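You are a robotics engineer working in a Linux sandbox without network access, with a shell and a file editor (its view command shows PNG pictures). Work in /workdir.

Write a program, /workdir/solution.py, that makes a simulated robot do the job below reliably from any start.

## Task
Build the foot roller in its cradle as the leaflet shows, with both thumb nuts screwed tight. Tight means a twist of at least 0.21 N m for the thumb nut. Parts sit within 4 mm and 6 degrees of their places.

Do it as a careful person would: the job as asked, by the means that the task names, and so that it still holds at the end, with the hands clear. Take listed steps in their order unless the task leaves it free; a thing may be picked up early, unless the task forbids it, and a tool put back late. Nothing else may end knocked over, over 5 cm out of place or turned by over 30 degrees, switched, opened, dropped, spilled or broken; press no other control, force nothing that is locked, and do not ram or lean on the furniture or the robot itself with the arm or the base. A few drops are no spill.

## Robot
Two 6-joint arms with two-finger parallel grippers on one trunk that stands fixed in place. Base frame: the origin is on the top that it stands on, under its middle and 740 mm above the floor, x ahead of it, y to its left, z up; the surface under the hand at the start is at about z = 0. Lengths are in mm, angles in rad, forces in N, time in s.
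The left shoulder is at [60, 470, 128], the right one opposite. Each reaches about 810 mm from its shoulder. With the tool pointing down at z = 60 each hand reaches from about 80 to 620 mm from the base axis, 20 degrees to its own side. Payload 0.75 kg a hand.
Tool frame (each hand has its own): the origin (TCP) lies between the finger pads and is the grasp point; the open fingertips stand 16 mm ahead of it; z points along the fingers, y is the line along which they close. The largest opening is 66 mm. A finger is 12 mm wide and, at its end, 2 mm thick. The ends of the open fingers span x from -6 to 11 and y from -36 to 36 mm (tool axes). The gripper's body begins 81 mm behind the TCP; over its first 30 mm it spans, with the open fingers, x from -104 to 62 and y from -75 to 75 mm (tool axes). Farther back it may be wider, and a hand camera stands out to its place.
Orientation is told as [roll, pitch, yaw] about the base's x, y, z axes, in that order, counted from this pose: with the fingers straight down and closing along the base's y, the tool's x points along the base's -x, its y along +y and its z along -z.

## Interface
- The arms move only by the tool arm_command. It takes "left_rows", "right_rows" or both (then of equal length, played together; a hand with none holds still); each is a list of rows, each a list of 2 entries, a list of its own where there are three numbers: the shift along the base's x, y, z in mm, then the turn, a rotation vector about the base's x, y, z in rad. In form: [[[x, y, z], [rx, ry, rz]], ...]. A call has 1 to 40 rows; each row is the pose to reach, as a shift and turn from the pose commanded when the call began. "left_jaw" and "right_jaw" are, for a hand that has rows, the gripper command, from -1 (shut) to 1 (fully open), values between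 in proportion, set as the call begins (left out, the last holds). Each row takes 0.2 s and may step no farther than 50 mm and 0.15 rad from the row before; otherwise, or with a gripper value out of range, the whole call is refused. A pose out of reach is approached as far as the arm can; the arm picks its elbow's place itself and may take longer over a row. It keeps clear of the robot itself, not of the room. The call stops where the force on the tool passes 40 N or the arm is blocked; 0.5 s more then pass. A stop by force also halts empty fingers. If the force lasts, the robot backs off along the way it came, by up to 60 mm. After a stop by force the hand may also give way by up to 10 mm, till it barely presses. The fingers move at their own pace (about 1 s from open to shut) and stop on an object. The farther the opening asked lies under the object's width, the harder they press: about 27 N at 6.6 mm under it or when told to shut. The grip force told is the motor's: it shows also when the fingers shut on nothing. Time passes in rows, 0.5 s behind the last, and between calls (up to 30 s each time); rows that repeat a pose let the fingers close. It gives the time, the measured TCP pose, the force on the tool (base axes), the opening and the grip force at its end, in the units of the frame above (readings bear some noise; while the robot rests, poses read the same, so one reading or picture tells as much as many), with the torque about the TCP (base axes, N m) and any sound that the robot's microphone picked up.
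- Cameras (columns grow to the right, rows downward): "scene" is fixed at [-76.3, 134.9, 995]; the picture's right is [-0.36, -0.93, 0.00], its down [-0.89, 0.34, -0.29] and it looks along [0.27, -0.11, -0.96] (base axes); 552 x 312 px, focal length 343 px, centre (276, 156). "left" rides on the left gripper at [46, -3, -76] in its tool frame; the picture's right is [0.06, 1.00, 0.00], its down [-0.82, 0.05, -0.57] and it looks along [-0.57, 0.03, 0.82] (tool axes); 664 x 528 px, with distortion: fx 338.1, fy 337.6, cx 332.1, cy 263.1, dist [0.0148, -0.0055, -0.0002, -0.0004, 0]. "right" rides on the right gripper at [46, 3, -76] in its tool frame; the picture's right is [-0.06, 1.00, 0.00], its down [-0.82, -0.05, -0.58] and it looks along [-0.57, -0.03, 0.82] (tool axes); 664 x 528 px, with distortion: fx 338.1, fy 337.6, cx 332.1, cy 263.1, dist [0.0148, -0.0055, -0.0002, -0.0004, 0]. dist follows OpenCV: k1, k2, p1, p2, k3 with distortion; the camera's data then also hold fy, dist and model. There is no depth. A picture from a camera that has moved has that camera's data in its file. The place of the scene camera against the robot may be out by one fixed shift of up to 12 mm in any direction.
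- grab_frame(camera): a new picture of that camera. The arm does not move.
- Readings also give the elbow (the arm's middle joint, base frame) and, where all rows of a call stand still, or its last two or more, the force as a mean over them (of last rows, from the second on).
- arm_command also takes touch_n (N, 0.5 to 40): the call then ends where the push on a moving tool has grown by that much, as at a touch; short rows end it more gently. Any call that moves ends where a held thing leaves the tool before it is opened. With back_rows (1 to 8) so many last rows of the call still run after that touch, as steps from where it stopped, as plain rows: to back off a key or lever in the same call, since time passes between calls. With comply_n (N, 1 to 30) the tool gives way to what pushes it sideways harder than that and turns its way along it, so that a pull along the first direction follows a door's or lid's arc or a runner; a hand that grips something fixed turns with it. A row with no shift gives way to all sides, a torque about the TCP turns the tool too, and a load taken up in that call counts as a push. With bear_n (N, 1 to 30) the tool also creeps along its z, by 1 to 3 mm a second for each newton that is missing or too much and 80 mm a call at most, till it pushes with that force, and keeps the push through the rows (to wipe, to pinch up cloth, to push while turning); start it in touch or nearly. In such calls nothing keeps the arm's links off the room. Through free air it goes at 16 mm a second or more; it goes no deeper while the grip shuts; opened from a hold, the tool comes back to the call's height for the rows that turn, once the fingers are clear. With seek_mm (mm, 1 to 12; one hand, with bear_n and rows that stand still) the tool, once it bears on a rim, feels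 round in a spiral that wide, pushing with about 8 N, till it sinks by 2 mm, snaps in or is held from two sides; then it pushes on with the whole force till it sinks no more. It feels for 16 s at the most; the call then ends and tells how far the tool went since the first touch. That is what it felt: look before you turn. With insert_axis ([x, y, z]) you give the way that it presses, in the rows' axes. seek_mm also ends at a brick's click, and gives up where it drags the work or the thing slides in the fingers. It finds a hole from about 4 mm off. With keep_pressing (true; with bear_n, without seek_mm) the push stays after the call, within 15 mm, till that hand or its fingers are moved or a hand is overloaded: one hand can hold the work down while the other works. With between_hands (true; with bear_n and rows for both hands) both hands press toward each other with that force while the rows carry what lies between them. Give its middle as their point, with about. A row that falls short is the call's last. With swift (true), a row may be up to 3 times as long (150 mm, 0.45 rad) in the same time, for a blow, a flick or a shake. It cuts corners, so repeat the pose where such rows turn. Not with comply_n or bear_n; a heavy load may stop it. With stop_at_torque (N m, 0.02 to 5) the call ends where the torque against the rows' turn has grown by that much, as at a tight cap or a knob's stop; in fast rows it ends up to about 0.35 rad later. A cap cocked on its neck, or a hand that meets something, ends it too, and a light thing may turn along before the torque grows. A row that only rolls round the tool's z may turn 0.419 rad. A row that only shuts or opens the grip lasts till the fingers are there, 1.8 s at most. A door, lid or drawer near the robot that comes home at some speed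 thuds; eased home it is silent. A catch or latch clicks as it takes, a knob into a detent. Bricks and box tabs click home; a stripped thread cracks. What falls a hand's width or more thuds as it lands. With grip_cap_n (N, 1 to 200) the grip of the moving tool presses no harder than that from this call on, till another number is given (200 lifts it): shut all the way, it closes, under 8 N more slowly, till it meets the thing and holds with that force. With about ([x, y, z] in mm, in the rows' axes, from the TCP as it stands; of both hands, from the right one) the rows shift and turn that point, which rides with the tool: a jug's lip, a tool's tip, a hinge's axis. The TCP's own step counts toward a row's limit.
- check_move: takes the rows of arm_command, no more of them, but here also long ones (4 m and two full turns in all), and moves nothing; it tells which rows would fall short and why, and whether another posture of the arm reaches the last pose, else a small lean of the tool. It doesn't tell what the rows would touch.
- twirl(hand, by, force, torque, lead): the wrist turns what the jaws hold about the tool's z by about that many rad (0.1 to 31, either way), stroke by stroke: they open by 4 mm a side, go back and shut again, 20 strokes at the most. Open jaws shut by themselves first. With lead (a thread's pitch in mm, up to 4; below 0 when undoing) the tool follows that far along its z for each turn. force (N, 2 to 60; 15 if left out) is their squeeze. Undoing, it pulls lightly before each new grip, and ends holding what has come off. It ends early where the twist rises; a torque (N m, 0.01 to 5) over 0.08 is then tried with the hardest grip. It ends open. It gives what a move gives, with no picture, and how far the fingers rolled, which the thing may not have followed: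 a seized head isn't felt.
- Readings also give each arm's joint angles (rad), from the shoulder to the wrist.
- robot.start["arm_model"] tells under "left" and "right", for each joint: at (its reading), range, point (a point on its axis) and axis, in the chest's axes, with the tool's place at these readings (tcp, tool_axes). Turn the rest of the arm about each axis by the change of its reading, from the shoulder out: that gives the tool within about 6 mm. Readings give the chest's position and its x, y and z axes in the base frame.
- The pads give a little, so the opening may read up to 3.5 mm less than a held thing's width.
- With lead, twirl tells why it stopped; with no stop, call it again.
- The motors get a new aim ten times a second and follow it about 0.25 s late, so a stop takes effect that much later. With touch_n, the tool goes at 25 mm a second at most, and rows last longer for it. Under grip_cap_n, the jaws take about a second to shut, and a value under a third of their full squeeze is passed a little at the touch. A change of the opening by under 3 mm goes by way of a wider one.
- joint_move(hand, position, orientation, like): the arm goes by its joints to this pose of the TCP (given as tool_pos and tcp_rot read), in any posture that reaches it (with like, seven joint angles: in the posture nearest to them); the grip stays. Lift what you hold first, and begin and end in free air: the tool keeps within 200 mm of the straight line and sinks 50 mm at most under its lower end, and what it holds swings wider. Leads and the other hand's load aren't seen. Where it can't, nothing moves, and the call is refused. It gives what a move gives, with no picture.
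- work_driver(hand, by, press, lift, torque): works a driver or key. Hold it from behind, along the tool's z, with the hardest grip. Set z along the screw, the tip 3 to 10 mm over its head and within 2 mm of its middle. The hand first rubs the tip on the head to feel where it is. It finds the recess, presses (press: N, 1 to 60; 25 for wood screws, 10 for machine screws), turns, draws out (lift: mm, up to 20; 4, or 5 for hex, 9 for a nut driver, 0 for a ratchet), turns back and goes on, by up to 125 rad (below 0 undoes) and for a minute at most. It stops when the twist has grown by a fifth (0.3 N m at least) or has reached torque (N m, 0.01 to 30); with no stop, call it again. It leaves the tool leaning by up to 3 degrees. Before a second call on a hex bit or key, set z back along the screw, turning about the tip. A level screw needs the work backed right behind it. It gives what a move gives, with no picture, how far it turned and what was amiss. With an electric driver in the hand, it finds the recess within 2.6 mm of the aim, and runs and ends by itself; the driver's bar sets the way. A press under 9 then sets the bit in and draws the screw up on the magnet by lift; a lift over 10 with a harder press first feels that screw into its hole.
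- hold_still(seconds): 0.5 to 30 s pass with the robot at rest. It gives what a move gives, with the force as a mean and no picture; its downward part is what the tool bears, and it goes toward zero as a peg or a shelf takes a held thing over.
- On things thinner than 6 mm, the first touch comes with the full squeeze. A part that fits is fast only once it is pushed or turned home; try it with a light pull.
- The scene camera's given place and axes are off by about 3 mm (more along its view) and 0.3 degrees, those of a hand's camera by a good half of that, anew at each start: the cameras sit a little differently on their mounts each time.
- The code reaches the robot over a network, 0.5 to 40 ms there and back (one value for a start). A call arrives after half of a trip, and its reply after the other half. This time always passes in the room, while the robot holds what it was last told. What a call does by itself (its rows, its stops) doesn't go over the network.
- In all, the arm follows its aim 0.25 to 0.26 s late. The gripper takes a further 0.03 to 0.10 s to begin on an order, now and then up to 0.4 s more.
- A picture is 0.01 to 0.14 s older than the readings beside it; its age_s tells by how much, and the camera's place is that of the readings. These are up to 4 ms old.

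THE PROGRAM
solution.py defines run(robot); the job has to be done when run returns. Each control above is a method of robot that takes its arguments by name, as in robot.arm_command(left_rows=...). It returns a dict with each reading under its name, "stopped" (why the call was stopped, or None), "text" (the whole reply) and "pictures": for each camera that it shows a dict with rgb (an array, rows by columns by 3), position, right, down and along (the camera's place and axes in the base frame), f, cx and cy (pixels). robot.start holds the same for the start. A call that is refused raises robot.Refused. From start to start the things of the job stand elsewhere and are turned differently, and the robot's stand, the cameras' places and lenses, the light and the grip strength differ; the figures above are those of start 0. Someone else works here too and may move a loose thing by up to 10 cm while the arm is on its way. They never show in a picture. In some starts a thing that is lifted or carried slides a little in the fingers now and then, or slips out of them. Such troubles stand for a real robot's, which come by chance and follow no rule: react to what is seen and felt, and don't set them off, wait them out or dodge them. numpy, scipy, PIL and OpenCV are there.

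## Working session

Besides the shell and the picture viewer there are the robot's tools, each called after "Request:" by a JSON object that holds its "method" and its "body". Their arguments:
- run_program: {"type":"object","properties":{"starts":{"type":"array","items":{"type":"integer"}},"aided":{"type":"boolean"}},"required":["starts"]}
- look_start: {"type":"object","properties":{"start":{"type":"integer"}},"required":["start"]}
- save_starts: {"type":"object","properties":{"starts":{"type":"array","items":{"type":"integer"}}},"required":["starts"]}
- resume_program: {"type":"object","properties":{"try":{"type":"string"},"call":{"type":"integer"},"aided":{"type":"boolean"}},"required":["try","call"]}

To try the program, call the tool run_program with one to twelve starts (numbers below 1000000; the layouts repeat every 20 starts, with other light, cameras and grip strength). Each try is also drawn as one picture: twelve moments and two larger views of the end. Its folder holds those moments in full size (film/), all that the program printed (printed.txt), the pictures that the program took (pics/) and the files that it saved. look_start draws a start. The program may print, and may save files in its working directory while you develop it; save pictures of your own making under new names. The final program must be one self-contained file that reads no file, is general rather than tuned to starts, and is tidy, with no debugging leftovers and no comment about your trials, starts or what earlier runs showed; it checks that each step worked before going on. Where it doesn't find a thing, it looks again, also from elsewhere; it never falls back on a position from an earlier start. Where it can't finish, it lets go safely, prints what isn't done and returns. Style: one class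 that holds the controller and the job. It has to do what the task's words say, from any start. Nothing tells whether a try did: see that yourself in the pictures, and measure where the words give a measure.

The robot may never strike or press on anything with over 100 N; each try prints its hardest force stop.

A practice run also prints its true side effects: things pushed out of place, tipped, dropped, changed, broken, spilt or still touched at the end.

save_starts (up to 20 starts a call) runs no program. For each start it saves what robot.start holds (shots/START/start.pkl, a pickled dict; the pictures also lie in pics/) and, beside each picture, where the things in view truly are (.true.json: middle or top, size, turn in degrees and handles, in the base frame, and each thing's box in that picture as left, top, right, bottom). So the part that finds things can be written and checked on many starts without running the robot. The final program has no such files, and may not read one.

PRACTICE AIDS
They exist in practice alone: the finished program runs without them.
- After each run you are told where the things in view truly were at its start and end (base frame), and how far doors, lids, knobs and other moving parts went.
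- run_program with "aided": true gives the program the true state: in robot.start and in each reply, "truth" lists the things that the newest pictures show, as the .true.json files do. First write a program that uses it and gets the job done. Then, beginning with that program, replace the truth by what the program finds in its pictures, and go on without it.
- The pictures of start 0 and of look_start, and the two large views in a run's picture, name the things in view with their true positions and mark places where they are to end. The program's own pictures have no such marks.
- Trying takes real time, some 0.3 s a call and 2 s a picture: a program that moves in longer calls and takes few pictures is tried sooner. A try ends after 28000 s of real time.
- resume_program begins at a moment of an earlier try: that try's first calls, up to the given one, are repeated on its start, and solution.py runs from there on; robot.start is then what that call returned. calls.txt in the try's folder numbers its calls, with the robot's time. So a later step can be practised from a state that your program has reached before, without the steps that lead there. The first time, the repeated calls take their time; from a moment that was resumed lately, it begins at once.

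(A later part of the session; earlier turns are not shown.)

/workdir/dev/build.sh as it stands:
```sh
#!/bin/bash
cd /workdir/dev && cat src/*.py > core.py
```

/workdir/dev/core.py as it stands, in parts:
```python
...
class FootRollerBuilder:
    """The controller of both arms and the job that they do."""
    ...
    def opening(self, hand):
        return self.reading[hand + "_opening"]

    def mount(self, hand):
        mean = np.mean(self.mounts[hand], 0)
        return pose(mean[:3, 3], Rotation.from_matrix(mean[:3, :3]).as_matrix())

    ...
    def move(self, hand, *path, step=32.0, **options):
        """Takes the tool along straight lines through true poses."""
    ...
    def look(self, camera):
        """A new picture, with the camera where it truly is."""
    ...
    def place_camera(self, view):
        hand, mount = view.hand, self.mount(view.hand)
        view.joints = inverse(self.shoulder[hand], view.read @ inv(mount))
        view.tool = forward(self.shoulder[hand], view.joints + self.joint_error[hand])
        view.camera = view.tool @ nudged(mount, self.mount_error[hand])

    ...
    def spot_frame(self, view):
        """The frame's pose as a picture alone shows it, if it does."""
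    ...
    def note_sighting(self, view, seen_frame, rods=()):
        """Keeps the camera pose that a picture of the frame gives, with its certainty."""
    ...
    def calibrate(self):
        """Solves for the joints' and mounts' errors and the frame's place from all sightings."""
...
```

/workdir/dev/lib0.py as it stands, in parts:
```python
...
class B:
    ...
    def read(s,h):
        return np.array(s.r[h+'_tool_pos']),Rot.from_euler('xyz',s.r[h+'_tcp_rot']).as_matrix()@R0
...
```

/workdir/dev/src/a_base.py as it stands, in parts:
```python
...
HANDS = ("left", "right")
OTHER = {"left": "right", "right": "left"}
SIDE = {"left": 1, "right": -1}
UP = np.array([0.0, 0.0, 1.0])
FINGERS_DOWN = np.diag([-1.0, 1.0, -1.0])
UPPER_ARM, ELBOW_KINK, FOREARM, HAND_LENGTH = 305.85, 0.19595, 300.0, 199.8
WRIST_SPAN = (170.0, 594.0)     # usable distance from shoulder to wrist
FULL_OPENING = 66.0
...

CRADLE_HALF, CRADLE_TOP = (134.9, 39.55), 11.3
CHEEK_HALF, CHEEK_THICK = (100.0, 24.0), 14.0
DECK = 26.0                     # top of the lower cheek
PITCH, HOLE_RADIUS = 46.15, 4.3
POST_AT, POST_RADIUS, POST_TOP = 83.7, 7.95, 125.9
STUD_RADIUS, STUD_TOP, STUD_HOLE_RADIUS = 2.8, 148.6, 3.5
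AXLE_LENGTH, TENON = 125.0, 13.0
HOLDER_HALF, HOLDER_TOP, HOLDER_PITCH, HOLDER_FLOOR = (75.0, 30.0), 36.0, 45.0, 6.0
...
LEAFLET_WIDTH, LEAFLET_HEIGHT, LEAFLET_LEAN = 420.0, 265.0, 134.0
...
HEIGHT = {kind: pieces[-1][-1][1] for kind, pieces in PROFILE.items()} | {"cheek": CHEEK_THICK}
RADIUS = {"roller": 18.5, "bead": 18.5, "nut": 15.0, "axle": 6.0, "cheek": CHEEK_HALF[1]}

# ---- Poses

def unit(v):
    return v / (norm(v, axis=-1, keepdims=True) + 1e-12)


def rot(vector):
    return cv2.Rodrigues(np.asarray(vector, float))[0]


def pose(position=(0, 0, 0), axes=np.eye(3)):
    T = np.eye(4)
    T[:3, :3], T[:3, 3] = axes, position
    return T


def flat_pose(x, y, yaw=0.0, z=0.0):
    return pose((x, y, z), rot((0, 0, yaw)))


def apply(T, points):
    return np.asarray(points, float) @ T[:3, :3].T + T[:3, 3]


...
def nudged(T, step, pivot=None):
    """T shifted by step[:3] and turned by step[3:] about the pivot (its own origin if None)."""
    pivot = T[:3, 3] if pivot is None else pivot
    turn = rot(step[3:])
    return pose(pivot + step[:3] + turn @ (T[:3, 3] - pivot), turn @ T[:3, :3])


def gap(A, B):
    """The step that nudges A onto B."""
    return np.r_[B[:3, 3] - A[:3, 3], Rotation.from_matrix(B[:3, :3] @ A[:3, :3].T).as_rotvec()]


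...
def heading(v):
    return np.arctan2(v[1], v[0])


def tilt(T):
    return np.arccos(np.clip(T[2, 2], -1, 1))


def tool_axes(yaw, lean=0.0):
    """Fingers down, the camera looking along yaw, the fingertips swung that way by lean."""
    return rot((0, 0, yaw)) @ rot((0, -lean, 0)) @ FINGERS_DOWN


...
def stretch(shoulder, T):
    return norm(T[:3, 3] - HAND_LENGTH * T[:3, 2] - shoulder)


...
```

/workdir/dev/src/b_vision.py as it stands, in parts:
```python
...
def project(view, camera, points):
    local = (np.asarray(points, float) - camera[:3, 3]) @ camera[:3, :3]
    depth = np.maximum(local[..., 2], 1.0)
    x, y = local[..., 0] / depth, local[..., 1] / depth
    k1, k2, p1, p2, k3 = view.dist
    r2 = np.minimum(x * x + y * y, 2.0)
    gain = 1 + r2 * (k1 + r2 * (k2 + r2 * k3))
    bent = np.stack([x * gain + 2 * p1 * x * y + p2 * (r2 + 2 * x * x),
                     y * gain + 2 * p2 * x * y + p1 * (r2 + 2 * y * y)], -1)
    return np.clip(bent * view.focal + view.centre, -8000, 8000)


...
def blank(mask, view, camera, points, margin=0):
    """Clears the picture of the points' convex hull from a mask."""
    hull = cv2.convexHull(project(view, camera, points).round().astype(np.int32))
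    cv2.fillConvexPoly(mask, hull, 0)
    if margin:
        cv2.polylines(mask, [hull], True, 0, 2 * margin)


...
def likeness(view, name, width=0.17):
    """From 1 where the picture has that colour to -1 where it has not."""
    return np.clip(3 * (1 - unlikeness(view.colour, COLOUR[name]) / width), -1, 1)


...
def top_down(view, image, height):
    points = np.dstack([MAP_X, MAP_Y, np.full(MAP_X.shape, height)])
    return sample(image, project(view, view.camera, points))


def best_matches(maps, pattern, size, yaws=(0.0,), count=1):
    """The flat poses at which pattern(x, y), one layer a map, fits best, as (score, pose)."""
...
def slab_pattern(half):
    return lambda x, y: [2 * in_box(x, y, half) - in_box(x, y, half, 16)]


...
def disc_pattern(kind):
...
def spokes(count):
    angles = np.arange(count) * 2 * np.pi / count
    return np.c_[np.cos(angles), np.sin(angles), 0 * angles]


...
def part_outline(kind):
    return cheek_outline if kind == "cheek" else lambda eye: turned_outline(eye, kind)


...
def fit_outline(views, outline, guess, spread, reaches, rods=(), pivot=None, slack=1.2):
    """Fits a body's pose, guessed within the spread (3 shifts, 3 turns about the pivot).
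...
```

```bash
cd /workdir/dev && python3 - <<'EOF'
import re
s=open('src/a_base.py').read()
s=s.replace("(134.9, 39.55), 11.3","(134.4, 39.4), 11.3").replace("46.15, 4.3","46.0, 4.27").replace("83.7, 7.95, 125.9","83.4, 7.9, 125.5").replace("2.8, 148.6, 3.5","2.8, 148.2, 3.5").replace("(170.0, 594.0)","(150.0, 594.0)")
open('src/a_base.py','w').write(s)
EOF
cat > src/c_room.py <<'EOF'
# ---- Keeping clear: obstacles are balls (x, y, z, radius), the hand is a set of boxes

def balls_along(a, b, radius):
    a, b = np.asarray(a, float), np.asarray(b, float)
    places = np.linspace(a, b, int(norm(b - a) / max(radius, 6)) + 2)
    return np.c_[places, np.full(len(places), radius)]


def balls_over(corner, side_a, side_b, step):
    rows = np.linspace(corner, np.add(corner, side_b), int(norm(side_b) / step) + 2)
    places = np.concatenate([np.linspace(row, row + side_a, int(norm(side_a) / step) + 2)
                             for row in rows])
    return np.c_[places, np.full(len(places), 1.0)]


def slab_balls(half, top):
    return balls_over((-half[0], -half[1], top), (2 * half[0], 0, 0), (0, 2 * half[1], 0), 13)


def placed_balls(T, balls):
    return np.c_[apply(T, balls[:, :3]), balls[:, 3]]


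def part_balls(kind):
    if kind == "cheek":
        return slab_balls(CHEEK_HALF, CHEEK_THICK)
    if kind == "axle":
        return balls_along(6 * UP, (AXLE_LENGTH - 5) * UP, 6)
    ring = np.c_[(RADIUS[kind] - 6) * spokes(9), np.full(9, 6)]
    return np.concatenate([ring + (0, 0, z, 0) for z in np.arange(HEIGHT[kind] - 5, 0, -13)])


def frame_balls():
    balls = [slab_balls(CRADLE_HALF, CRADLE_TOP), slab_balls(np.add(CHEEK_HALF, 8), DECK - 3)]
    for x in (-POST_AT, POST_AT):
        balls += [balls_along((x, 0, DECK), (x, 0, POST_TOP - 5), 8.5),
                  balls_along((x, 0, POST_TOP), (x, 0, STUD_TOP - 2), 3.5)]
    return np.concatenate(balls)


def leaflet_balls():
    half, top = LEAFLET_WIDTH / 2, np.array([LEAFLET_LEAN, 0, LEAFLET_HEIGHT])
    props = [balls_along(share * top + (0, y, 0), (195, y, 0), 8)
             for y in (-half, half) for share in (0, 0.25, 0.5, 0.75)]
    return np.concatenate([balls_over((0, -half, 0), (0, LEAFLET_WIDTH, 0), top, 18)] + props)


def mast_balls():
    return np.concatenate([balls_along((0, 0, 10), (0, 0, 55), 50),
                           balls_along((0, 0, 70), (-130, -20, 600), 26)])


def hand_boxes(opening):
    """Boxes (low corner, high corner) round the fingers, camera, gripper and wrist."""
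    boxes = [((33, -14, -92), (60, 14, -66)), ((-36, -76, -118), (36, 76, -81)),
             ((-116, -34, -146), (-36, 34, -92)), ((-38, -36, -235), (38, 36, -118))]
    for z, z_end, wide, thick in ((4, 16, 8, 6), (-10, 4, 12, 11), (-28, -10, 18, 16),
                                  (-45, -28, 24, 20), (-81, -45, 29, 22)):
        for side in (1, -1):
            low, high = sorted((side * opening / 2, side * (opening / 2 + thick)))
            boxes.append(((2.3 - wide, low, z), (2.3 + wide, high, z_end)))
    return np.array(boxes, float)


def part_boxes(kind):
    x, y = CHEEK_HALF if kind == "cheek" else (RADIUS[kind],) * 2
    return np.array([((-x, -y, 0), (x, y, HEIGHT[kind]))])


def clearance(boxes, T, balls):
    """The least distance, up to 40 mm, between boxes in the frame T and the balls."""
    local = (balls[:, :3] - T[:3, 3]) @ T[:3, :3]
    margin = 40 + balls[:, 3:]
    near = ((local > boxes[:, 0].min(0) - margin) & (local < boxes[:, 1].max(0) + margin)).all(1)
    beyond = np.maximum(boxes[:, 0] - local[near, None], local[near, None] - boxes[:, 1])
    distance = norm(np.maximum(beyond, 0), axis=2) + np.minimum(beyond.max(2), 0)
    return (distance - balls[near, 3:]).min(initial=40.0)


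def part_rod(kind, T, margin=1.5):
    return apply(T, -margin * UP), apply(T, (HEIGHT[kind] + margin) * UP), RADIUS[kind] + margin


def slab_corners(T, half, top):
    return apply(T, [(x * half[0], y * half[1], z) for x in (-1, 1) for y in (-1, 1)
                     for z in (0, top)])


def grip_on(kind, yaw, lean):
    """The tool's pose in the frame of the upright part that it grips."""
    pads, height = GRIP[kind]
    axes = tool_axes(yaw, lean)
    return pose(height * UP - axes @ pads, axes)


EOF
python3 - <<'EOF'
s=open('/workdir/dev/src/a_base.py').read()
s=s.replace('''

# ---- Poses
''','''COUNT = {"axle": 3, "roller": 4, "bead": 3, "cheek": 1, "nut": 2}

# How each part is gripped: a point between the pads (tool frame) and its height on the part.
GRIP = {"axle": ((2.3, 0, 8), 98.0), "roller": ((2.3, 0, 8), 38.0), "bead": ((2.3, 0, 8), 21.0),
        "cheek": ((2.3, 0, 12), 7.0), "nut": ((0.5, 0, 8), 13.0)}

# Where the left hand looks from (x, y, z, yaw, lean); the right one mirrors it.
SURVEY = [(250, 260, 280, -0.5, -0.15), (300, 330, 280, 0.1, 0.0), (200, 300, 290, -1.5, -0.2),
          (170, 290, 290, 0.0, -0.15)]
WIDER_SURVEY = [(390, 420, 270, -0.4, 0.0), (110, 260, 290, -2.2, -0.1),
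                (270, 300, 290, 1.3, -0.1), (300, 420, 280, -1.4, 0.0), (210, 130, 270, 0.0, -0.1),
                (300, 170, 270, -2.6, 0.0)]
PARKED = (230, 370, 260, -0.5, 0.0)


# ---- Poses
''',1)
open('/workdir/dev/src/a_base.py','w').write(s)
EOF
cat > src/e_find.py <<'EOF'
    def frame_view_pose(self, hand, turn, height, lean):
        """A pose in reach from which the hand's camera has the frame just before the fingers."""
        middle = self.frame[:3, 3] + 40 * UP
        bearing = self.bearing(hand, middle)
        axes = tool_axes(bearing + SIDE[hand] * turn, lean)
        sight, camera = axes @ unit(np.array([-0.2, 0, 1])), axes @ self.mount(hand)[:3, 3]
        place = middle + sight * (height + camera[2] - middle[2]) / sight[2] - camera
        return self.within_reach(hand, pose(place, axes), 15)

    def calibrate_on_frame(self, views):
        """Finds the frame in the survey's pictures, then measures it closely with each hand."""
        spotted = [(view, fit) for view in views if (fit := self.spot_frame(view))]
        if not spotted:
            return False
        best = max((fit for _, fit in spotted), key=lambda fit: fit.count)
        self.frame = flat_pose(*best.pose[:2, 3], heading(best.pose[:, 0]) % np.pi)
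        for view, fit in spotted:
            self.note_sighting(view, fit.pose)
        self.calibrate()
        self.find_leaflet(views)
        for hand in HANDS:
            for turn, height, lean in ((0.0, 230, 0.0), (1.1, 215, 0.0), (2.0, 200, 0.0),
                                       (0.9, 195, 0.25), (0.2, 195, 0.4), (-0.6, 200, 0.1)):
                tool = self.frame_view_pose(hand, turn, height, lean)
                if self.room_for(hand, tool, FULL_OPENING, self.obstacles(hand)) < 25:
                    continue
                self.travel(hand, tool)
                view = self.look(hand)
                views.append(view)
                fit = self.spot_frame(view)
                if fit and self.note_sighting(view, fit.pose):
                    self.calibrate()
            self.park(hand)
        self.sightings = []
        for view in views:
            self.place_camera(view)
            self.note_sighting(view, self.frame)
        if any(sum(s.hand == hand for s in self.sightings) < 2 for hand in HANDS):
            return False
        self.calibrate()
        return True

    # ---- Finding the things

    def survey(self, stations):
        """Pictures of the table from stations high above it, by each hand on its side."""
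        views = []
        for hand in HANDS:
            for station in stations:
                tool = self.station(hand, station)
                if self.room_for(hand, tool, FULL_OPENING, self.obstacles(hand)) > 25:
                    self.travel(hand, tool)
                    views.append(self.look(hand))
            self.park(hand)
        return views

    def station(self, hand, station):
        x, y, z, yaw, lean = station
        return self.within_reach(hand, pose((x, SIDE[hand] * y, z),
                                            tool_axes(SIDE[hand] * yaw, lean)))

    def park(self, hand):
        tool = self.station(hand, PARKED)
        if norm(gap(self.tool(hand), tool)[:3]) > 30:
            self.travel(hand, tool)

    def merged_map(self, views, name, width, height, masks):
        """The top-down map of a colour, as the mean over the pictures that show each place."""
        maps = sum(top_down(view, np.dstack([likeness(view, name, width) * mask, mask]), height)
                   for view, mask in zip(views, masks))
        return maps[..., 0] / np.maximum(maps[..., 1], 1)

    def find_leaflet(self, views):
        for view in views:
            self.place_camera(view)
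        paper = self.merged_map(views, "paper", 0.13, 0, [view.free for view in views])
        (score, found), = best_matches([paper], leaflet_pattern, 250, np.arange(-0.8, 0.81, 0.04))
        if score > 0.3:
            self.leaflet = found
        return score

    def open_table(self, view, with_holder=True):
        """The mask of a picture's parts that show none of the frame, leaflet and holder."""
        mask = view.free.copy()
        hulls = [slab_corners(self.frame, CRADLE_HALF, 16)]
        hulls += [slab_corners(self.frame @ pose((x, 0, 0)), (8, 8), STUD_TOP)
                  for x in (-POST_AT, POST_AT)]
        hulls += [slab_corners(part.pose, part_boxes(part.kind)[0, 1], HEIGHT[part.kind])
                  for part in self.built]
        if self.leaflet is not None:
            hulls.append(apply(self.leaflet, [(k * LEAFLET_LEAN, y * LEAFLET_WIDTH / 2,
                                               k * LEAFLET_HEIGHT)
                                              for k in (0, 1) for y in (-1, 1)]))
        if with_holder and self.holder is not None:
            hulls.append(slab_corners(self.holder, HOLDER_HALF, HOLDER_TOP))
            hulls += [slab_corners(part.pose, (6, 6), AXLE_LENGTH)
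                      for part in self.loose if part.kind == "axle"]
        for hull in hulls:
            blank(mask, view, view.camera, hull, margin=2)
        return mask

    def find_holder(self, views):
        """Finds the holder and tells which axles stand in it."""
        masks = [self.open_table(view, with_holder=False) for view in views]
        wood = self.merged_map(views, "holder", 0.15, HOLDER_TOP, masks)
        (score, guess), = best_matches([wood], slab_pattern(HOLDER_HALF), 105,
                                       np.arange(0, np.pi, 0.06))
        if score < 0.3:
            return []
        self.holder = fit_outline(views, holder_outline, guess, (5, 5, 0.3, 0.002, 0.002, 0.08),
                                  (8, 5, 3)).pose
        axles = []
        for k in (-1, 0, 1):
            guess = self.holder @ pose((k * HOLDER_PITCH, 0, HOLDER_FLOOR))
            fit = fit_outline(views, part_outline("axle"), guess, (2, 2, 0.3, 0.01, 0.01, 0.001),
                              (8, 5, 3), slack=2.0)
            if fit.share > 0.3:
                axles.append(SimpleNamespace(kind="axle", pose=fit.pose, score=fit.share))
        return axles

    def find_parts(self, views, kind):
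        """Parts of a kind that stand on the table in these pictures, the surest first."""
        if kind == "axle":
            return self.find_holder(views)
        seen = []
        for view in views:
            like = likeness(view, kind, 0.24) * self.open_table(view)
            maps = [top_down(view, like, HEIGHT[kind])]
            if kind == "cheek":
                guesses = best_matches(maps, slab_pattern(CHEEK_HALF), 125,
                                       np.arange(0, np.pi, 0.08))
            else:
                guesses = best_matches(maps, disc_pattern(kind), 27, count=8)
            for score, guess in guesses:
                if score > 0.25 and (part := self.confirm_part(view, kind, guess)):
                    seen.append(part)
        parts = []
        for part in sorted(seen, key=lambda part: -part.score):
            same = [p for p in parts if norm(gap(p.pose, part.pose)[:2]) < 26]
            if same:
                same[0].score += part.score
            else:
                parts.append(part)
        return sorted(parts, key=lambda part: -part.score)

    def confirm_part(self, view, kind, guess):
        """The part, if its outline fits the picture near the guess."""
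        distance = norm(guess[:3, 3] - view.camera[:3, 3])
        fit = fit_outline([view], part_outline(kind), guess,
                          (6, 6, 1.0, 0.003, 0.003, 0.1 if kind == "cheek" else 0.001),
                          [int(reach * 250 / distance) + 2 for reach in (7, 4, 2, 1)],
                          slack=0.7 + 150 / distance)
        if fit.count < 35 or fit.share < 0.6:
            return None
        return SimpleNamespace(kind=kind, pose=fit.pose, share=fit.share, count=fit.count,
                               score=(fit.share - 0.5) * min(1, fit.count / 60) * 300 / distance)

    # ---- Keeping clear

    def obstacles(self, hand, without=()):
        """Everything known that this hand must not touch."""
        other = self.tool(OTHER[hand])
        balls = [mast_balls(), [(*self.shoulder[hand][:2], 20, 85)],
                 placed_balls(other, np.array([(0, 0, -20, 50), (0, 40, -95, 50), (0, -40, -95, 50),
                                               (-75, 0, -118, 50), (0, 0, -190, 55)], float))]
        for T, own in ((self.frame, frame_balls), (self.leaflet, leaflet_balls),
                       (self.holder, lambda: slab_balls(HOLDER_HALF, HOLDER_TOP))):
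            if T is not None:
                balls.append(placed_balls(T, own()))
        balls += [placed_balls(part.pose, part_balls(part.kind)) for part in self.loose + self.built
                  if not any(part is other_part for other_part in without)]
        return np.concatenate(balls)

    def room_for(self, hand, tool, opening, balls):
        """The clearance that the hand, and what it holds, would have at a pose."""
        room, held = clearance(hand_boxes(opening), tool, balls), self.held[hand]
        if held:
            room = min(room, clearance(part_boxes(held.kind), tool @ held.in_tool, balls))
        return room

    def within_reach(self, hand, tool, spare=4.0):
        """The pose, leant outward and drawn in as far as the arm's length demands."""
        outward = unit((tool[:3, 3] - self.shoulder[hand]) * (1, 1, 0))
        for _ in range(40):
            if stretch(self.shoulder[hand], tool) < WRIST_SPAN[1] - spare:
                break
            tool = nudged(tool, np.r_[-1.5 * outward, 0.02 * np.cross(outward, UP)])
        return tool

    def swing(self, hand, start, goal, height, pull):
        """Poses along an arc round the shoulder at a height, drawn in by pull at its middle."""
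        centre = self.shoulder[hand] * (1, 1, 0)
        ends = []
        for tool in (start, goal):
            bearing = self.bearing(hand, tool[:3, 3])
            turn = rot(-bearing * UP) @ tool[:3, :3] @ FINGERS_DOWN
            lean = np.cross(UP, turn[:, 2])
            lean = unit(lean) * tilt(turn)
            spin = heading((rot(-lean) @ turn)[:, 0])
            ends.append(np.r_[bearing, norm((tool[:3, 3] - centre)[:2]), spin, lean])
        change = ends[1] - ends[0]
        count = int(max(norm(gap(start, goal)[:2]) / 24, norm(change[2:]) / 0.115)) + 2
        path = []
        for share in np.linspace(0, 1, count):
            bearing, radius, spin, *lean = ends[0] + share * change
            radius = max(radius - pull * np.sin(np.pi * share) ** 2, min(radius, 170))
            turn = rot(bearing * UP)
            path.append(self.within_reach(hand, pose(
                centre + turn @ (radius, 0, height), turn @ rot(lean) @ tool_axes(spin))))
        return path

    def travel(self, hand, goal, opening=None):
        """Up, over and down to a pose, by the lowest way that is well clear of everything."""
        start, balls = self.tool(hand), self.obstacles(hand)
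        width = max(self.opening(hand), opening or 0)
        lowest = min(start[2, 3], goal[2, 3]) if norm(gap(start, goal)[:2]) < 1 else max(
            start[2, 3], goal[2, 3])
        best = None
        for rise, pull in [(rise, pull) for pull in (0, 70) for rise in range(0, 240, 20)]:
            if rise and lowest + rise > 320:
                continue
            path = self.swing(hand, start, goal, lowest + rise, pull)
            room = min(self.room_for(hand, tool, width, balls) for tool in path)
            if best is None or room > best[0] + 2:
                best = room, path
            if room > min(18, 6 + norm(gap(start, goal)[:3]) / 4):
                break
        return self.move(hand, *best[1], goal, opening=opening)

EOF
cat > rec.py <<'EOF'
"""dev: record / replay proxy"""
import pickle,time,cv2,numpy as np
def pack(r):
    r=dict(r)
    r['pictures']={k:dict(p,rgb=cv2.imencode('.png',np.asarray(p['rgb']))[1]) for k,p in r.get('pictures',{}).items()}
    return r
def unpack(r):
    r=dict(r)
    r['pictures']={k:dict(p,rgb=cv2.imdecode(p['rgb'],1)) for k,p in r.get('pictures',{}).items()}
    return r
class Rec:
    def __init__(s,robot):
        s.r=robot;s.start=robot.start;s.Refused=robot.Refused;s.f=open('rec.pkl','wb');s.n=0;s.truth=robot.start.get('truth')
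        pickle.dump(('start',{},pack(robot.start)),s.f)
    def __getattr__(s,name):
        def call(**k):
            s.n+=1
            r=getattr(s.r,name)(**k);pickle.dump((name,k,pack(r)),s.f);s.f.flush();s.truth=r.get('truth');return r
        return call
def load(run):
    o=[]
    with open(f'/workdir/runs/{run}/rec.pkl','rb') as f:
        while 1:
            try:o.append(pickle.load(f))
            except Exception:return o
class Replay:
    class Refused(Exception):pass
    def __init__(s,run):
        s.log=load(run);s.start=unpack(s.log[0][2]);s.n=0;s.truth=s.start.get('truth')
    def __getattr__(s,name):
        def call(**k):
            s.n+=1
            if s.n>=len(s.log):raise EOFError
            n,kk,r=s.log[s.n]
            assert n==name,(s.n,n,name)
            s.truth=r.get('truth');return unpack(r)
        return call
EOF
python3 - <<'EOF'
s=open('/workdir/dev/src/b_vision.py').read()
s=s.replace('''    hull = cv2.convexHull(project(view, camera, points).round().astype(np.int32))
''','''    depth = (points - camera[:3, 3]) @ camera[:3, 2] - 8
    front, back = depth > 0, depth <= 0
    if not front.any():
        return
    share = depth[front, None] / (depth[front, None] - depth[back])
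    cuts = points[front, None] + share[..., None] * (points[back] - points[front, None])
    points = np.concatenate([points[front], cuts.reshape(-1, 3)])
    hull = cv2.convexHull(project(view, camera, points).round().astype(np.int32))
''').replace("-8000, 8000","-30000, 30000")
open('/workdir/dev/src/b_vision.py','w').write(s)
EOF
./build.sh; cat > /workdir/solution.py <<'EOF'
import sys; sys.path.insert(0,'/workdir/dev')
from core import *
from rec import *
def run(robot):
    t=time.time()
    b=FootRollerBuilder(Rec(robot))
    views=b.survey(SURVEY)
    ok=b.calibrate_on_frame(views)
    b.find_leaflet(views)
    views+=b.survey(WIDER_SURVEY)
    b.look('scene')
    print(ok,len(b.sightings),b.calibrate().max().round(1),b.frame[:2,3].round(1),b.leaflet[:2,3],round(time.time()-t),b.reading['time'])
EOF
```

```text
(no output)
```

Request:
{"method": "run_program", "body": {"starts": [3,17,18,2,15,11,4,9], "aided": true}}

```text
start 3: the program ran to its end; ended at 234 s after 79 calls; force stops 0; side effects: none; picture: runs/006_start3/film.png
truly, at the start (base frame, mm): upper cheek middle [314.0, -298.0, 7.0], turned -87.0 degrees; axle middle [257.0, 224.0, 69.0], turned -108.0 degrees; axle middle [243.0, 181.0, 69.0], turned -108.0 degrees; axle middle [229.0, 138.0, 69.0], turned -108.0 degrees; ribbed roller middle [266.0, 23.0, 25.0], turned 90.0 degrees; ribbed roller middle [98.0, 106.0, 25.0], turned -99.0 degrees; ribbed roller middle [26.0, 249.0, 25.0], turned 84.0 degrees; ribbed roller middle [147.0, 234.0, 25.0], turned 55.0 degrees; fluted bead middle [287.0, -94.0, 16.0], turned 160.0 degrees; fluted bead middle [227.0, -372.0, 16.0], turned 150.0 degrees; fluted bead middle [234.0, -269.0, 16.0], turned 98.0 degrees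; thumb nut middle [167.0, -303.0, 11.0], turned -23.0 degrees; thumb nut middle [226.0, -491.0, 11.0], turned -75.0 degrees; axle holder middle [243.0, 181.0, 18.0], turned -108.0 degrees; large dark block middle [197.0, 754.0, 10.0], turned -100.0 degrees; roller leaflet middle [463.0, -69.0, 133.0], turned -89.0 degrees
truly, at the end (base frame, mm): upper cheek middle [314.0, -298.0, 7.0], turned -87.0 degrees; axle middle [257.0, 224.0, 69.0], turned -108.0 degrees; axle middle [243.0, 181.0, 69.0], turned -108.0 degrees; axle middle [229.0, 138.0, 69.0], turned -108.0 degrees; ribbed roller middle [266.0, 23.0, 25.0], turned 90.0 degrees; ribbed roller middle [98.0, 106.0, 25.0], turned -99.0 degrees; ribbed roller middle [26.0, 249.0, 25.0], turned 84.0 degrees; ribbed roller middle [147.0, 234.0, 25.0], turned 55.0 degrees; fluted bead middle [287.0, -94.0, 16.0], turned 160.0 degrees; fluted bead middle [227.0, -372.0, 16.0], turned 150.0 degrees; fluted bead middle [234.0, -269.0, 16.0], turned 98.0 degrees; thumb nut middle [167.0, -303.0, 11.0], turned -23.0 degrees; thumb nut middle [226.0, -491.0, 11.0], turned -75.0 degrees; axle holder middle [243.0, 181.0, 18.0], turned -108.0 degrees; roller frame middle [180.0, -70.0, 81.0], turned -90.0 degrees; roller leaflet middle [463.0, -69.0, 133.0], turned -89.0 degrees
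True 16 4.5 [175.9 -71.2] [367. -77.] 356 233.8

start 17: the program ran to its end; ended at 237 s after 79 calls; force stops 0; side effects: none; picture: runs/006_start17/film.png
truly, at the start (base frame, mm): upper cheek middle [277.0, -409.0, 7.0], turned 53.0 degrees; axle middle [289.0, 264.0, 69.0], turned -93.0 degrees; axle middle [287.0, 219.0, 69.0], turned -93.0 degrees; axle middle [285.0, 174.0, 69.0], turned -93.0 degrees; ribbed roller middle [87.0, 292.0, 25.0], turned 118.0 degrees; ribbed roller middle [4.0, 227.0, 25.0], turned -98.0 degrees; ribbed roller middle [243.0, -160.0, 25.0], turned -82.0 degrees; ribbed roller middle [313.0, -76.0, 25.0], turned 15.0 degrees; fluted bead middle [84.0, 86.0, 16.0], turned 45.0 degrees; fluted bead middle [301.0, -244.0, 16.0], turned -10.0 degrees; fluted bead middle [135.0, -308.0, 16.0], turned -103.0 degrees; thumb nut middle [-54.0, -247.0, 11.0], turned 157.0 degrees; thumb nut middle [90.0, -168.0, 11.0], turned 131.0 degrees; axle holder middle [287.0, 219.0, 18.0], turned -93.0 degrees
truly, at the end (base frame, mm): upper cheek middle [277.0, -409.0, 7.0], turned 53.0 degrees; axle middle [289.0, 264.0, 69.0], turned -93.0 degrees; axle middle [287.0, 219.0, 69.0], turned -93.0 degrees; axle middle [285.0, 174.0, 69.0], turned -93.0 degrees; ribbed roller middle [87.0, 292.0, 25.0], turned 118.0 degrees; ribbed roller middle [4.0, 227.0, 25.0], turned -98.0 degrees; ribbed roller middle [243.0, -160.0, 25.0], turned -82.0 degrees; ribbed roller middle [313.0, -76.0, 25.0], turned 15.0 degrees; fluted bead middle [84.0, 86.0, 16.0], turned 45.0 degrees; fluted bead middle [301.0, -244.0, 16.0], turned -10.0 degrees; fluted bead middle [135.0, -308.0, 16.0], turned -103.0 degrees; thumb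 nut middle [-54.0, -247.0, 11.0], turned 157.0 degrees; thumb nut middle [90.0, -168.0, 11.0], turned 131.0 degrees; axle holder middle [287.0, 219.0, 18.0], turned -93.0 degrees; roller frame middle [180.0, 30.0, 81.0], turned -90.0 degrees
True 16 3.0 [183.9  27.7] [385.  22.] 390 236.9

start 18: the program ran to its end; ended at 231 s after 79 calls; force stops 0; side effects: none; picture: runs/006_start18/film.png
truly, at the start (base frame, mm): upper cheek middle [256.0, -254.0, 7.0], turned -97.0 degrees; axle middle [280.0, 282.0, 69.0], turned -64.0 degrees; axle middle [300.0, 242.0, 69.0], turned -64.0 degrees; axle middle [319.0, 201.0, 69.0], turned -64.0 degrees; ribbed roller middle [292.0, 451.0, 25.0], turned -31.0 degrees; ribbed roller middle [70.0, 261.0, 25.0], turned 72.0 degrees; ribbed roller middle [188.0, 259.0, 25.0], turned 109.0 degrees; ribbed roller middle [-1.0, 103.0, 25.0], turned -57.0 degrees; fluted bead middle [35.0, -107.0, 16.0], turned 131.0 degrees; fluted bead middle [299.0, 46.0, 16.0], turned 40.0 degrees; fluted bead middle [300.0, -62.0, 16.0], turned 100.0 degrees; thumb nut middle [83.0, -339.0, 11.0], turned 132.0 degrees; thumb nut middle [196.0, -397.0, 11.0], turned -135.0 degrees; roller leaflet middle [474.0, 48.0, 133.0], turned -89.0 degrees; axle holder middle [300.0, 242.0, 18.0], turned -64.0 degrees; roller frame middle [180.0, 30.0, 81.0], turned -90.0 degrees
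truly, at the end (base frame, mm): upper cheek middle [256.0, -254.0, 7.0], turned -97.0 degrees; axle middle [280.0, 282.0, 69.0], turned -64.0 degrees; axle middle [300.0, 242.0, 69.0], turned -64.0 degrees; axle middle [319.0, 201.0, 69.0], turned -64.0 degrees; ribbed roller middle [70.0, 261.0, 25.0], turned 72.0 degrees; ribbed roller middle [188.0, 259.0, 25.0], turned 109.0 degrees; ribbed roller middle [-1.0, 103.0, 25.0], turned -57.0 degrees; fluted bead middle [35.0, -107.0, 16.0], turned 131.0 degrees; fluted bead middle [299.0, 46.0, 16.0], turned 40.0 degrees; fluted bead middle [300.0, -62.0, 16.0], turned 100.0 degrees; thumb nut middle [83.0, -339.0, 11.0], turned 132.0 degrees; thumb nut middle [196.0, -397.0, 11.0], turned -135.0 degrees; axle holder middle [300.0, 242.0, 18.0], turned -64.0 degrees; roller frame middle [180.0, 30.0, 81.0], turned -90.0 degrees; roller leaflet middle [474.0, 48.0, 133.0], turned -89.0 degrees
True 16 2.8 [180.8  25.5] [382.  40.] 385 230.9

start 2: the program ran to its end; ended at 231 s after 79 calls; force stops 0; side effects: none; picture: runs/006_start2/film.png
truly, at the start (base frame, mm): upper cheek middle [445.0, -357.0, 7.0], turned 74.0 degrees; axle middle [449.0, 269.0, 69.0], turned -88.0 degrees; axle middle [451.0, 224.0, 69.0], turned -88.0 degrees; axle middle [453.0, 179.0, 69.0], turned -88.0 degrees; ribbed roller middle [458.0, 372.0, 25.0], turned 63.0 degrees; ribbed roller middle [184.0, 202.0, 25.0], turned 115.0 degrees; ribbed roller middle [603.0, 248.0, 25.0], turned -69.0 degrees; ribbed roller middle [320.0, 218.0, 25.0], turned 156.0 degrees; fluted bead middle [154.0, -208.0, 16.0], turned -160.0 degrees; fluted bead middle [204.0, -44.0, 16.0], turned -160.0 degrees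; fluted bead middle [459.0, -111.0, 16.0], turned -150.0 degrees; thumb nut middle [310.0, -334.0, 11.0], turned -123.0 degrees; thumb nut middle [436.0, -8.0, 11.0], turned 126.0 degrees; roller frame middle [330.0, -20.0, 81.0], turned -90.0 degrees; axle holder middle [451.0, 224.0, 18.0], turned -88.0 degrees; roller leaflet middle [615.0, -62.0, 133.0], turned -92.0 degrees
truly, at the end (base frame, mm): upper cheek middle [445.0, -357.0, 7.0], turned 74.0 degrees; ribbed roller middle [458.0, 372.0, 25.0], turned 63.0 degrees; ribbed roller middle [184.0, 202.0, 25.0], turned 115.0 degrees; ribbed roller middle [603.0, 248.0, 25.0], turned -69.0 degrees; ribbed roller middle [320.0, 218.0, 25.0], turned 156.0 degrees; fluted bead middle [154.0, -208.0, 16.0], turned -160.0 degrees; fluted bead middle [204.0, -44.0, 16.0], turned -160.0 degrees; fluted bead middle [459.0, -111.0, 16.0], turned -150.0 degrees; thumb nut middle [310.0, -334.0, 11.0], turned -123.0 degrees; thumb nut middle [436.0, -8.0, 11.0], turned 126.0 degrees; axle holder middle [451.0, 224.0, 18.0], turned -88.0 degrees; roller frame middle [330.0, -20.0, 81.0], turned -90.0 degrees
True 16 4.8 [326.2 -16.7] [520. -53.] 371 231.1

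start 15: the program ran to its end; ended at 233 s after 79 calls; force stops 0; side effects: none; picture: runs/006_start15/film.png
truly, at the start (base frame, mm): upper cheek middle [507.0, -453.0, 7.0], turned 175.0 degrees; axle middle [461.0, 213.0, 69.0], turned -104.0 degrees; axle middle [451.0, 169.0, 69.0], turned -104.0 degrees; axle middle [440.0, 125.0, 69.0], turned -104.0 degrees; ribbed roller middle [320.0, 185.0, 25.0], turned 152.0 degrees; ribbed roller middle [389.0, 311.0, 25.0], turned -80.0 degrees; ribbed roller middle [466.0, 347.0, 25.0], turned -18.0 degrees; ribbed roller middle [268.0, 316.0, 25.0], turned -63.0 degrees; fluted bead middle [121.0, -166.0, 16.0], turned -75.0 degrees; fluted bead middle [228.0, -243.0, 16.0], turned 10.0 degrees; fluted bead middle [338.0, -412.0, 16.0], turned -179.0 degrees; thumb nut middle [394.0, 5.0, 11.0], turned -51.0 degrees; thumb nut middle [161.0, -11.0, 11.0], turned -162.0 degrees; roller frame middle [330.0, -20.0, 81.0], turned -90.0 degrees; axle holder middle [451.0, 169.0, 18.0], turned -104.0 degrees; roller leaflet middle [533.0, -143.0, 133.0], turned -91.0 degrees
truly, at the end (base frame, mm): upper cheek middle [507.0, -453.0, 7.0], turned 175.0 degrees; axle middle [461.0, 213.0, 69.0], turned -104.0 degrees; axle middle [451.0, 169.0, 69.0], turned -104.0 degrees; axle middle [440.0, 125.0, 69.0], turned -104.0 degrees; ribbed roller middle [320.0, 185.0, 25.0], turned 152.0 degrees; ribbed roller middle [389.0, 311.0, 25.0], turned -80.0 degrees; ribbed roller middle [466.0, 347.0, 25.0], turned -18.0 degrees; ribbed roller middle [268.0, 316.0, 25.0], turned -63.0 degrees; fluted bead middle [121.0, -166.0, 16.0], turned -75.0 degrees; fluted bead middle [228.0, -243.0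, 16.0], turned 10.0 degrees; fluted bead middle [338.0, -412.0, 16.0], turned -179.0 degrees; thumb nut middle [394.0, 5.0, 11.0], turned -51.0 degrees; thumb nut middle [161.0, -11.0, 11.0], turned -162.0 degrees; axle holder middle [451.0, 169.0, 18.0], turned -104.0 degrees; roller leaflet middle [533.0, -143.0, 133.0], turned -91.0 degrees; roller frame middle [330.0, -20.0, 81.0], turned -90.0 degrees
True 14 6.4 [328.4 -19.2] [ 436. -140.] 351 232.6

start 11: the program ran to its end; ended at 230 s after 79 calls; force stops 0; side effects: none; picture: runs/006_start11/film.png
truly, at the start (base frame, mm): upper cheek middle [390.0, -285.0, 7.0], turned -65.0 degrees; axle middle [415.0, 323.0, 69.0], turned -97.0 degrees; axle middle [410.0, 279.0, 69.0], turned -97.0 degrees; axle middle [405.0, 234.0, 69.0], turned -97.0 degrees; ribbed roller middle [207.0, 447.0, 25.0], turned 59.0 degrees; ribbed roller middle [353.0, -59.0, 25.0], turned 2.0 degrees; ribbed roller middle [423.0, 104.0, 25.0], turned 114.0 degrees; ribbed roller middle [356.0, 147.0, 25.0], turned -110.0 degrees; fluted bead middle [403.0, 42.0, 16.0], turned 5.0 degrees; fluted bead middle [76.0, -202.0, 16.0], turned -33.0 degrees; fluted bead middle [245.0, -304.0, 16.0], turned -65.0 degrees; thumb nut middle [206.0, 139.0, 11.0], turned 170.0 degrees; thumb nut middle [269.0, -198.0, 11.0], turned 53.0 degrees; roller frame middle [280.0, 30.0, 81.0], turned -90.0 degrees; roller leaflet middle [572.0, 42.0, 133.0], turned -89.0 degrees; axle holder middle [410.0, 279.0, 18.0], turned -97.0 degrees
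truly, at the end (base frame, mm): upper cheek middle [390.0, -285.0, 7.0], turned -65.0 degrees; axle middle [415.0, 323.0, 69.0], turned -97.0 degrees; axle middle [410.0, 279.0, 69.0], turned -97.0 degrees; axle middle [405.0, 234.0, 69.0], turned -97.0 degrees; ribbed roller middle [207.0, 447.0, 25.0], turned 59.0 degrees; ribbed roller middle [353.0, -59.0, 25.0], turned 2.0 degrees; ribbed roller middle [423.0, 104.0, 25.0], turned 114.0 degrees; ribbed roller middle [356.0, 147.0, 25.0], turned -110.0 degrees; fluted bead middle [403.0, 42.0, 16.0], turned 5.0 degrees; fluted bead middle [76.0, -202.0, 16.0], turned -33.0 degrees; fluted bead middle [245.0, -304.0, 16.0], turned -65.0 degrees; thumb nut middle [206.0, 139.0, 11.0], turned 170.0 degrees; thumb nut middle [269.0, -198.0, 11.0], turned 53.0 degrees; axle holder middle [410.0, 279.0, 18.0], turned -97.0 degrees; roller frame middle [280.0, 30.0, 81.0], turned -90.0 degrees
True 14 2.9 [279.4  28.7] [481.  31.] 347 229.7

start 4: the program ran to its end; ended at 232 s after 79 calls; force stops 0; side effects: none; picture: runs/006_start4/film.png
truly, at the start (base frame, mm): upper cheek middle [381.0, -119.0, 7.0], turned -78.0 degrees; axle middle [386.0, 376.0, 69.0], turned -122.0 degrees; axle middle [362.0, 338.0, 69.0], turned -122.0 degrees; axle middle [338.0, 300.0, 69.0], turned -122.0 degrees; ribbed roller middle [235.0, 419.0, 25.0], turned -30.0 degrees; ribbed roller middle [90.0, 265.0, 25.0], turned 173.0 degrees; ribbed roller middle [191.0, 187.0, 25.0], turned -171.0 degrees; ribbed roller middle [513.0, 395.0, 25.0], turned -74.0 degrees; fluted bead middle [201.0, 6.0, 16.0], turned -19.0 degrees; fluted bead middle [289.0, -208.0, 16.0], turned -118.0 degrees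; fluted bead middle [254.0, -139.0, 16.0], turned 162.0 degrees; thumb nut middle [120.0, 130.0, 11.0], turned 9.0 degrees; thumb nut middle [286.0, -359.0, 11.0], turned -106.0 degrees; roller frame middle [280.0, 30.0, 81.0], turned -90.0 degrees; roller leaflet middle [541.0, -50.0, 133.0], turned -90.0 degrees; axle holder middle [362.0, 338.0, 18.0], turned -122.0 degrees
truly, at the end (base frame, mm): upper cheek middle [381.0, -119.0, 7.0], turned -78.0 degrees; axle middle [386.0, 376.0, 69.0], turned -122.0 degrees; axle middle [362.0, 338.0, 69.0], turned -122.0 degrees; axle middle [338.0, 300.0, 69.0], turned -122.0 degrees; ribbed roller middle [235.0, 419.0, 25.0], turned -30.0 degrees; ribbed roller middle [90.0, 265.0, 25.0], turned 173.0 degrees; ribbed roller middle [191.0, 187.0, 25.0], turned -171.0 degrees; ribbed roller middle [513.0, 395.0, 25.0], turned -74.0 degrees; fluted bead middle [201.0, 6.0, 16.0], turned -19.0 degrees; fluted bead middle [289.0, -208.0, 16.0], turned -118.0 degrees; fluted bead middle [254.0, -139.0, 16.0], turned 162.0 degrees; thumb nut middle [120.0, 130.0, 11.0], turned 9.0 degrees; thumb nut middle [286.0, -359.0, 11.0], turned -106.0 degrees; axle holder middle [362.0, 338.0, 18.0], turned -122.0 degrees; roller frame middle [280.0, 30.0, 81.0], turned -90.0 degrees
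True 14 3.2 [277.7  31.2] [448. -44.] 357 232.1

start 9: the program ran to its end; ended at 230 s after 79 calls; force stops 0; side effects: none; picture: runs/006_start9/film.png
truly, at the start (base frame, mm): upper cheek middle [393.0, -276.0, 7.0], turned -89.0 degrees; axle middle [378.0, 306.0, 69.0], turned -100.0 degrees; axle middle [370.0, 262.0, 69.0], turned -100.0 degrees; axle middle [362.0, 218.0, 69.0], turned -100.0 degrees; ribbed roller middle [142.0, 109.0, 25.0], turned 179.0 degrees; ribbed roller middle [257.0, 213.0, 25.0], turned -30.0 degrees; ribbed roller middle [391.0, 121.0, 25.0], turned 141.0 degrees; ribbed roller middle [195.0, 309.0, 25.0], turned -121.0 degrees; fluted bead middle [136.0, 25.0, 16.0], turned 81.0 degrees; fluted bead middle [213.0, -246.0, 16.0], turned -83.0 degrees; fluted bead middle [389.0, -61.0, 16.0], turned -113.0 degrees; thumb nut middle [14.0, -231.0, 11.0], turned -39.0 degrees; thumb nut middle [200.0, -188.0, 11.0], turned -68.0 degrees; roller frame middle [280.0, 30.0, 81.0], turned -90.0 degrees; axle holder middle [370.0, 262.0, 18.0], turned -100.0 degrees; roller leaflet middle [569.0, 30.0, 133.0], turned -90.0 degrees
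truly, at the end (base frame, mm): upper cheek middle [393.0, -276.0, 7.0], turned -89.0 degrees; axle middle [378.0, 306.0, 69.0], turned -100.0 degrees; axle middle [370.0, 262.0, 69.0], turned -100.0 degrees; axle middle [362.0, 218.0, 69.0], turned -100.0 degrees; ribbed roller middle [142.0, 109.0, 25.0], turned 179.0 degrees; ribbed roller middle [257.0, 213.0, 25.0], turned -30.0 degrees; ribbed roller middle [391.0, 121.0, 25.0], turned 141.0 degrees; ribbed roller middle [195.0, 309.0, 25.0], turned -121.0 degrees; fluted bead middle [136.0, 25.0, 16.0], turned 81.0 degrees; fluted bead middle [213.0, -246.0, 16.0], turned -83.0 degrees; fluted bead middle [389.0, -61.0, 16.0], turned -113.0 degrees; thumb nut middle [14.0, -231.0, 11.0], turned -39.0 degrees; thumb nut middle [200.0, -188.0, 11.0], turned -68.0 degrees; axle holder middle [370.0, 262.0, 18.0], turned -100.0 degrees; roller frame middle [280.0, 30.0, 81.0], turned -90.0 degrees
True 14 3.4 [280.7  30.9] [478.  31.] 377 230.5
```

```bash
df -h /workdir | tail -1; du -sh /workdir/runs
```

```text
/dev/vda        252G  2.0G   80G   3% /
537M	/workdir/runs
```

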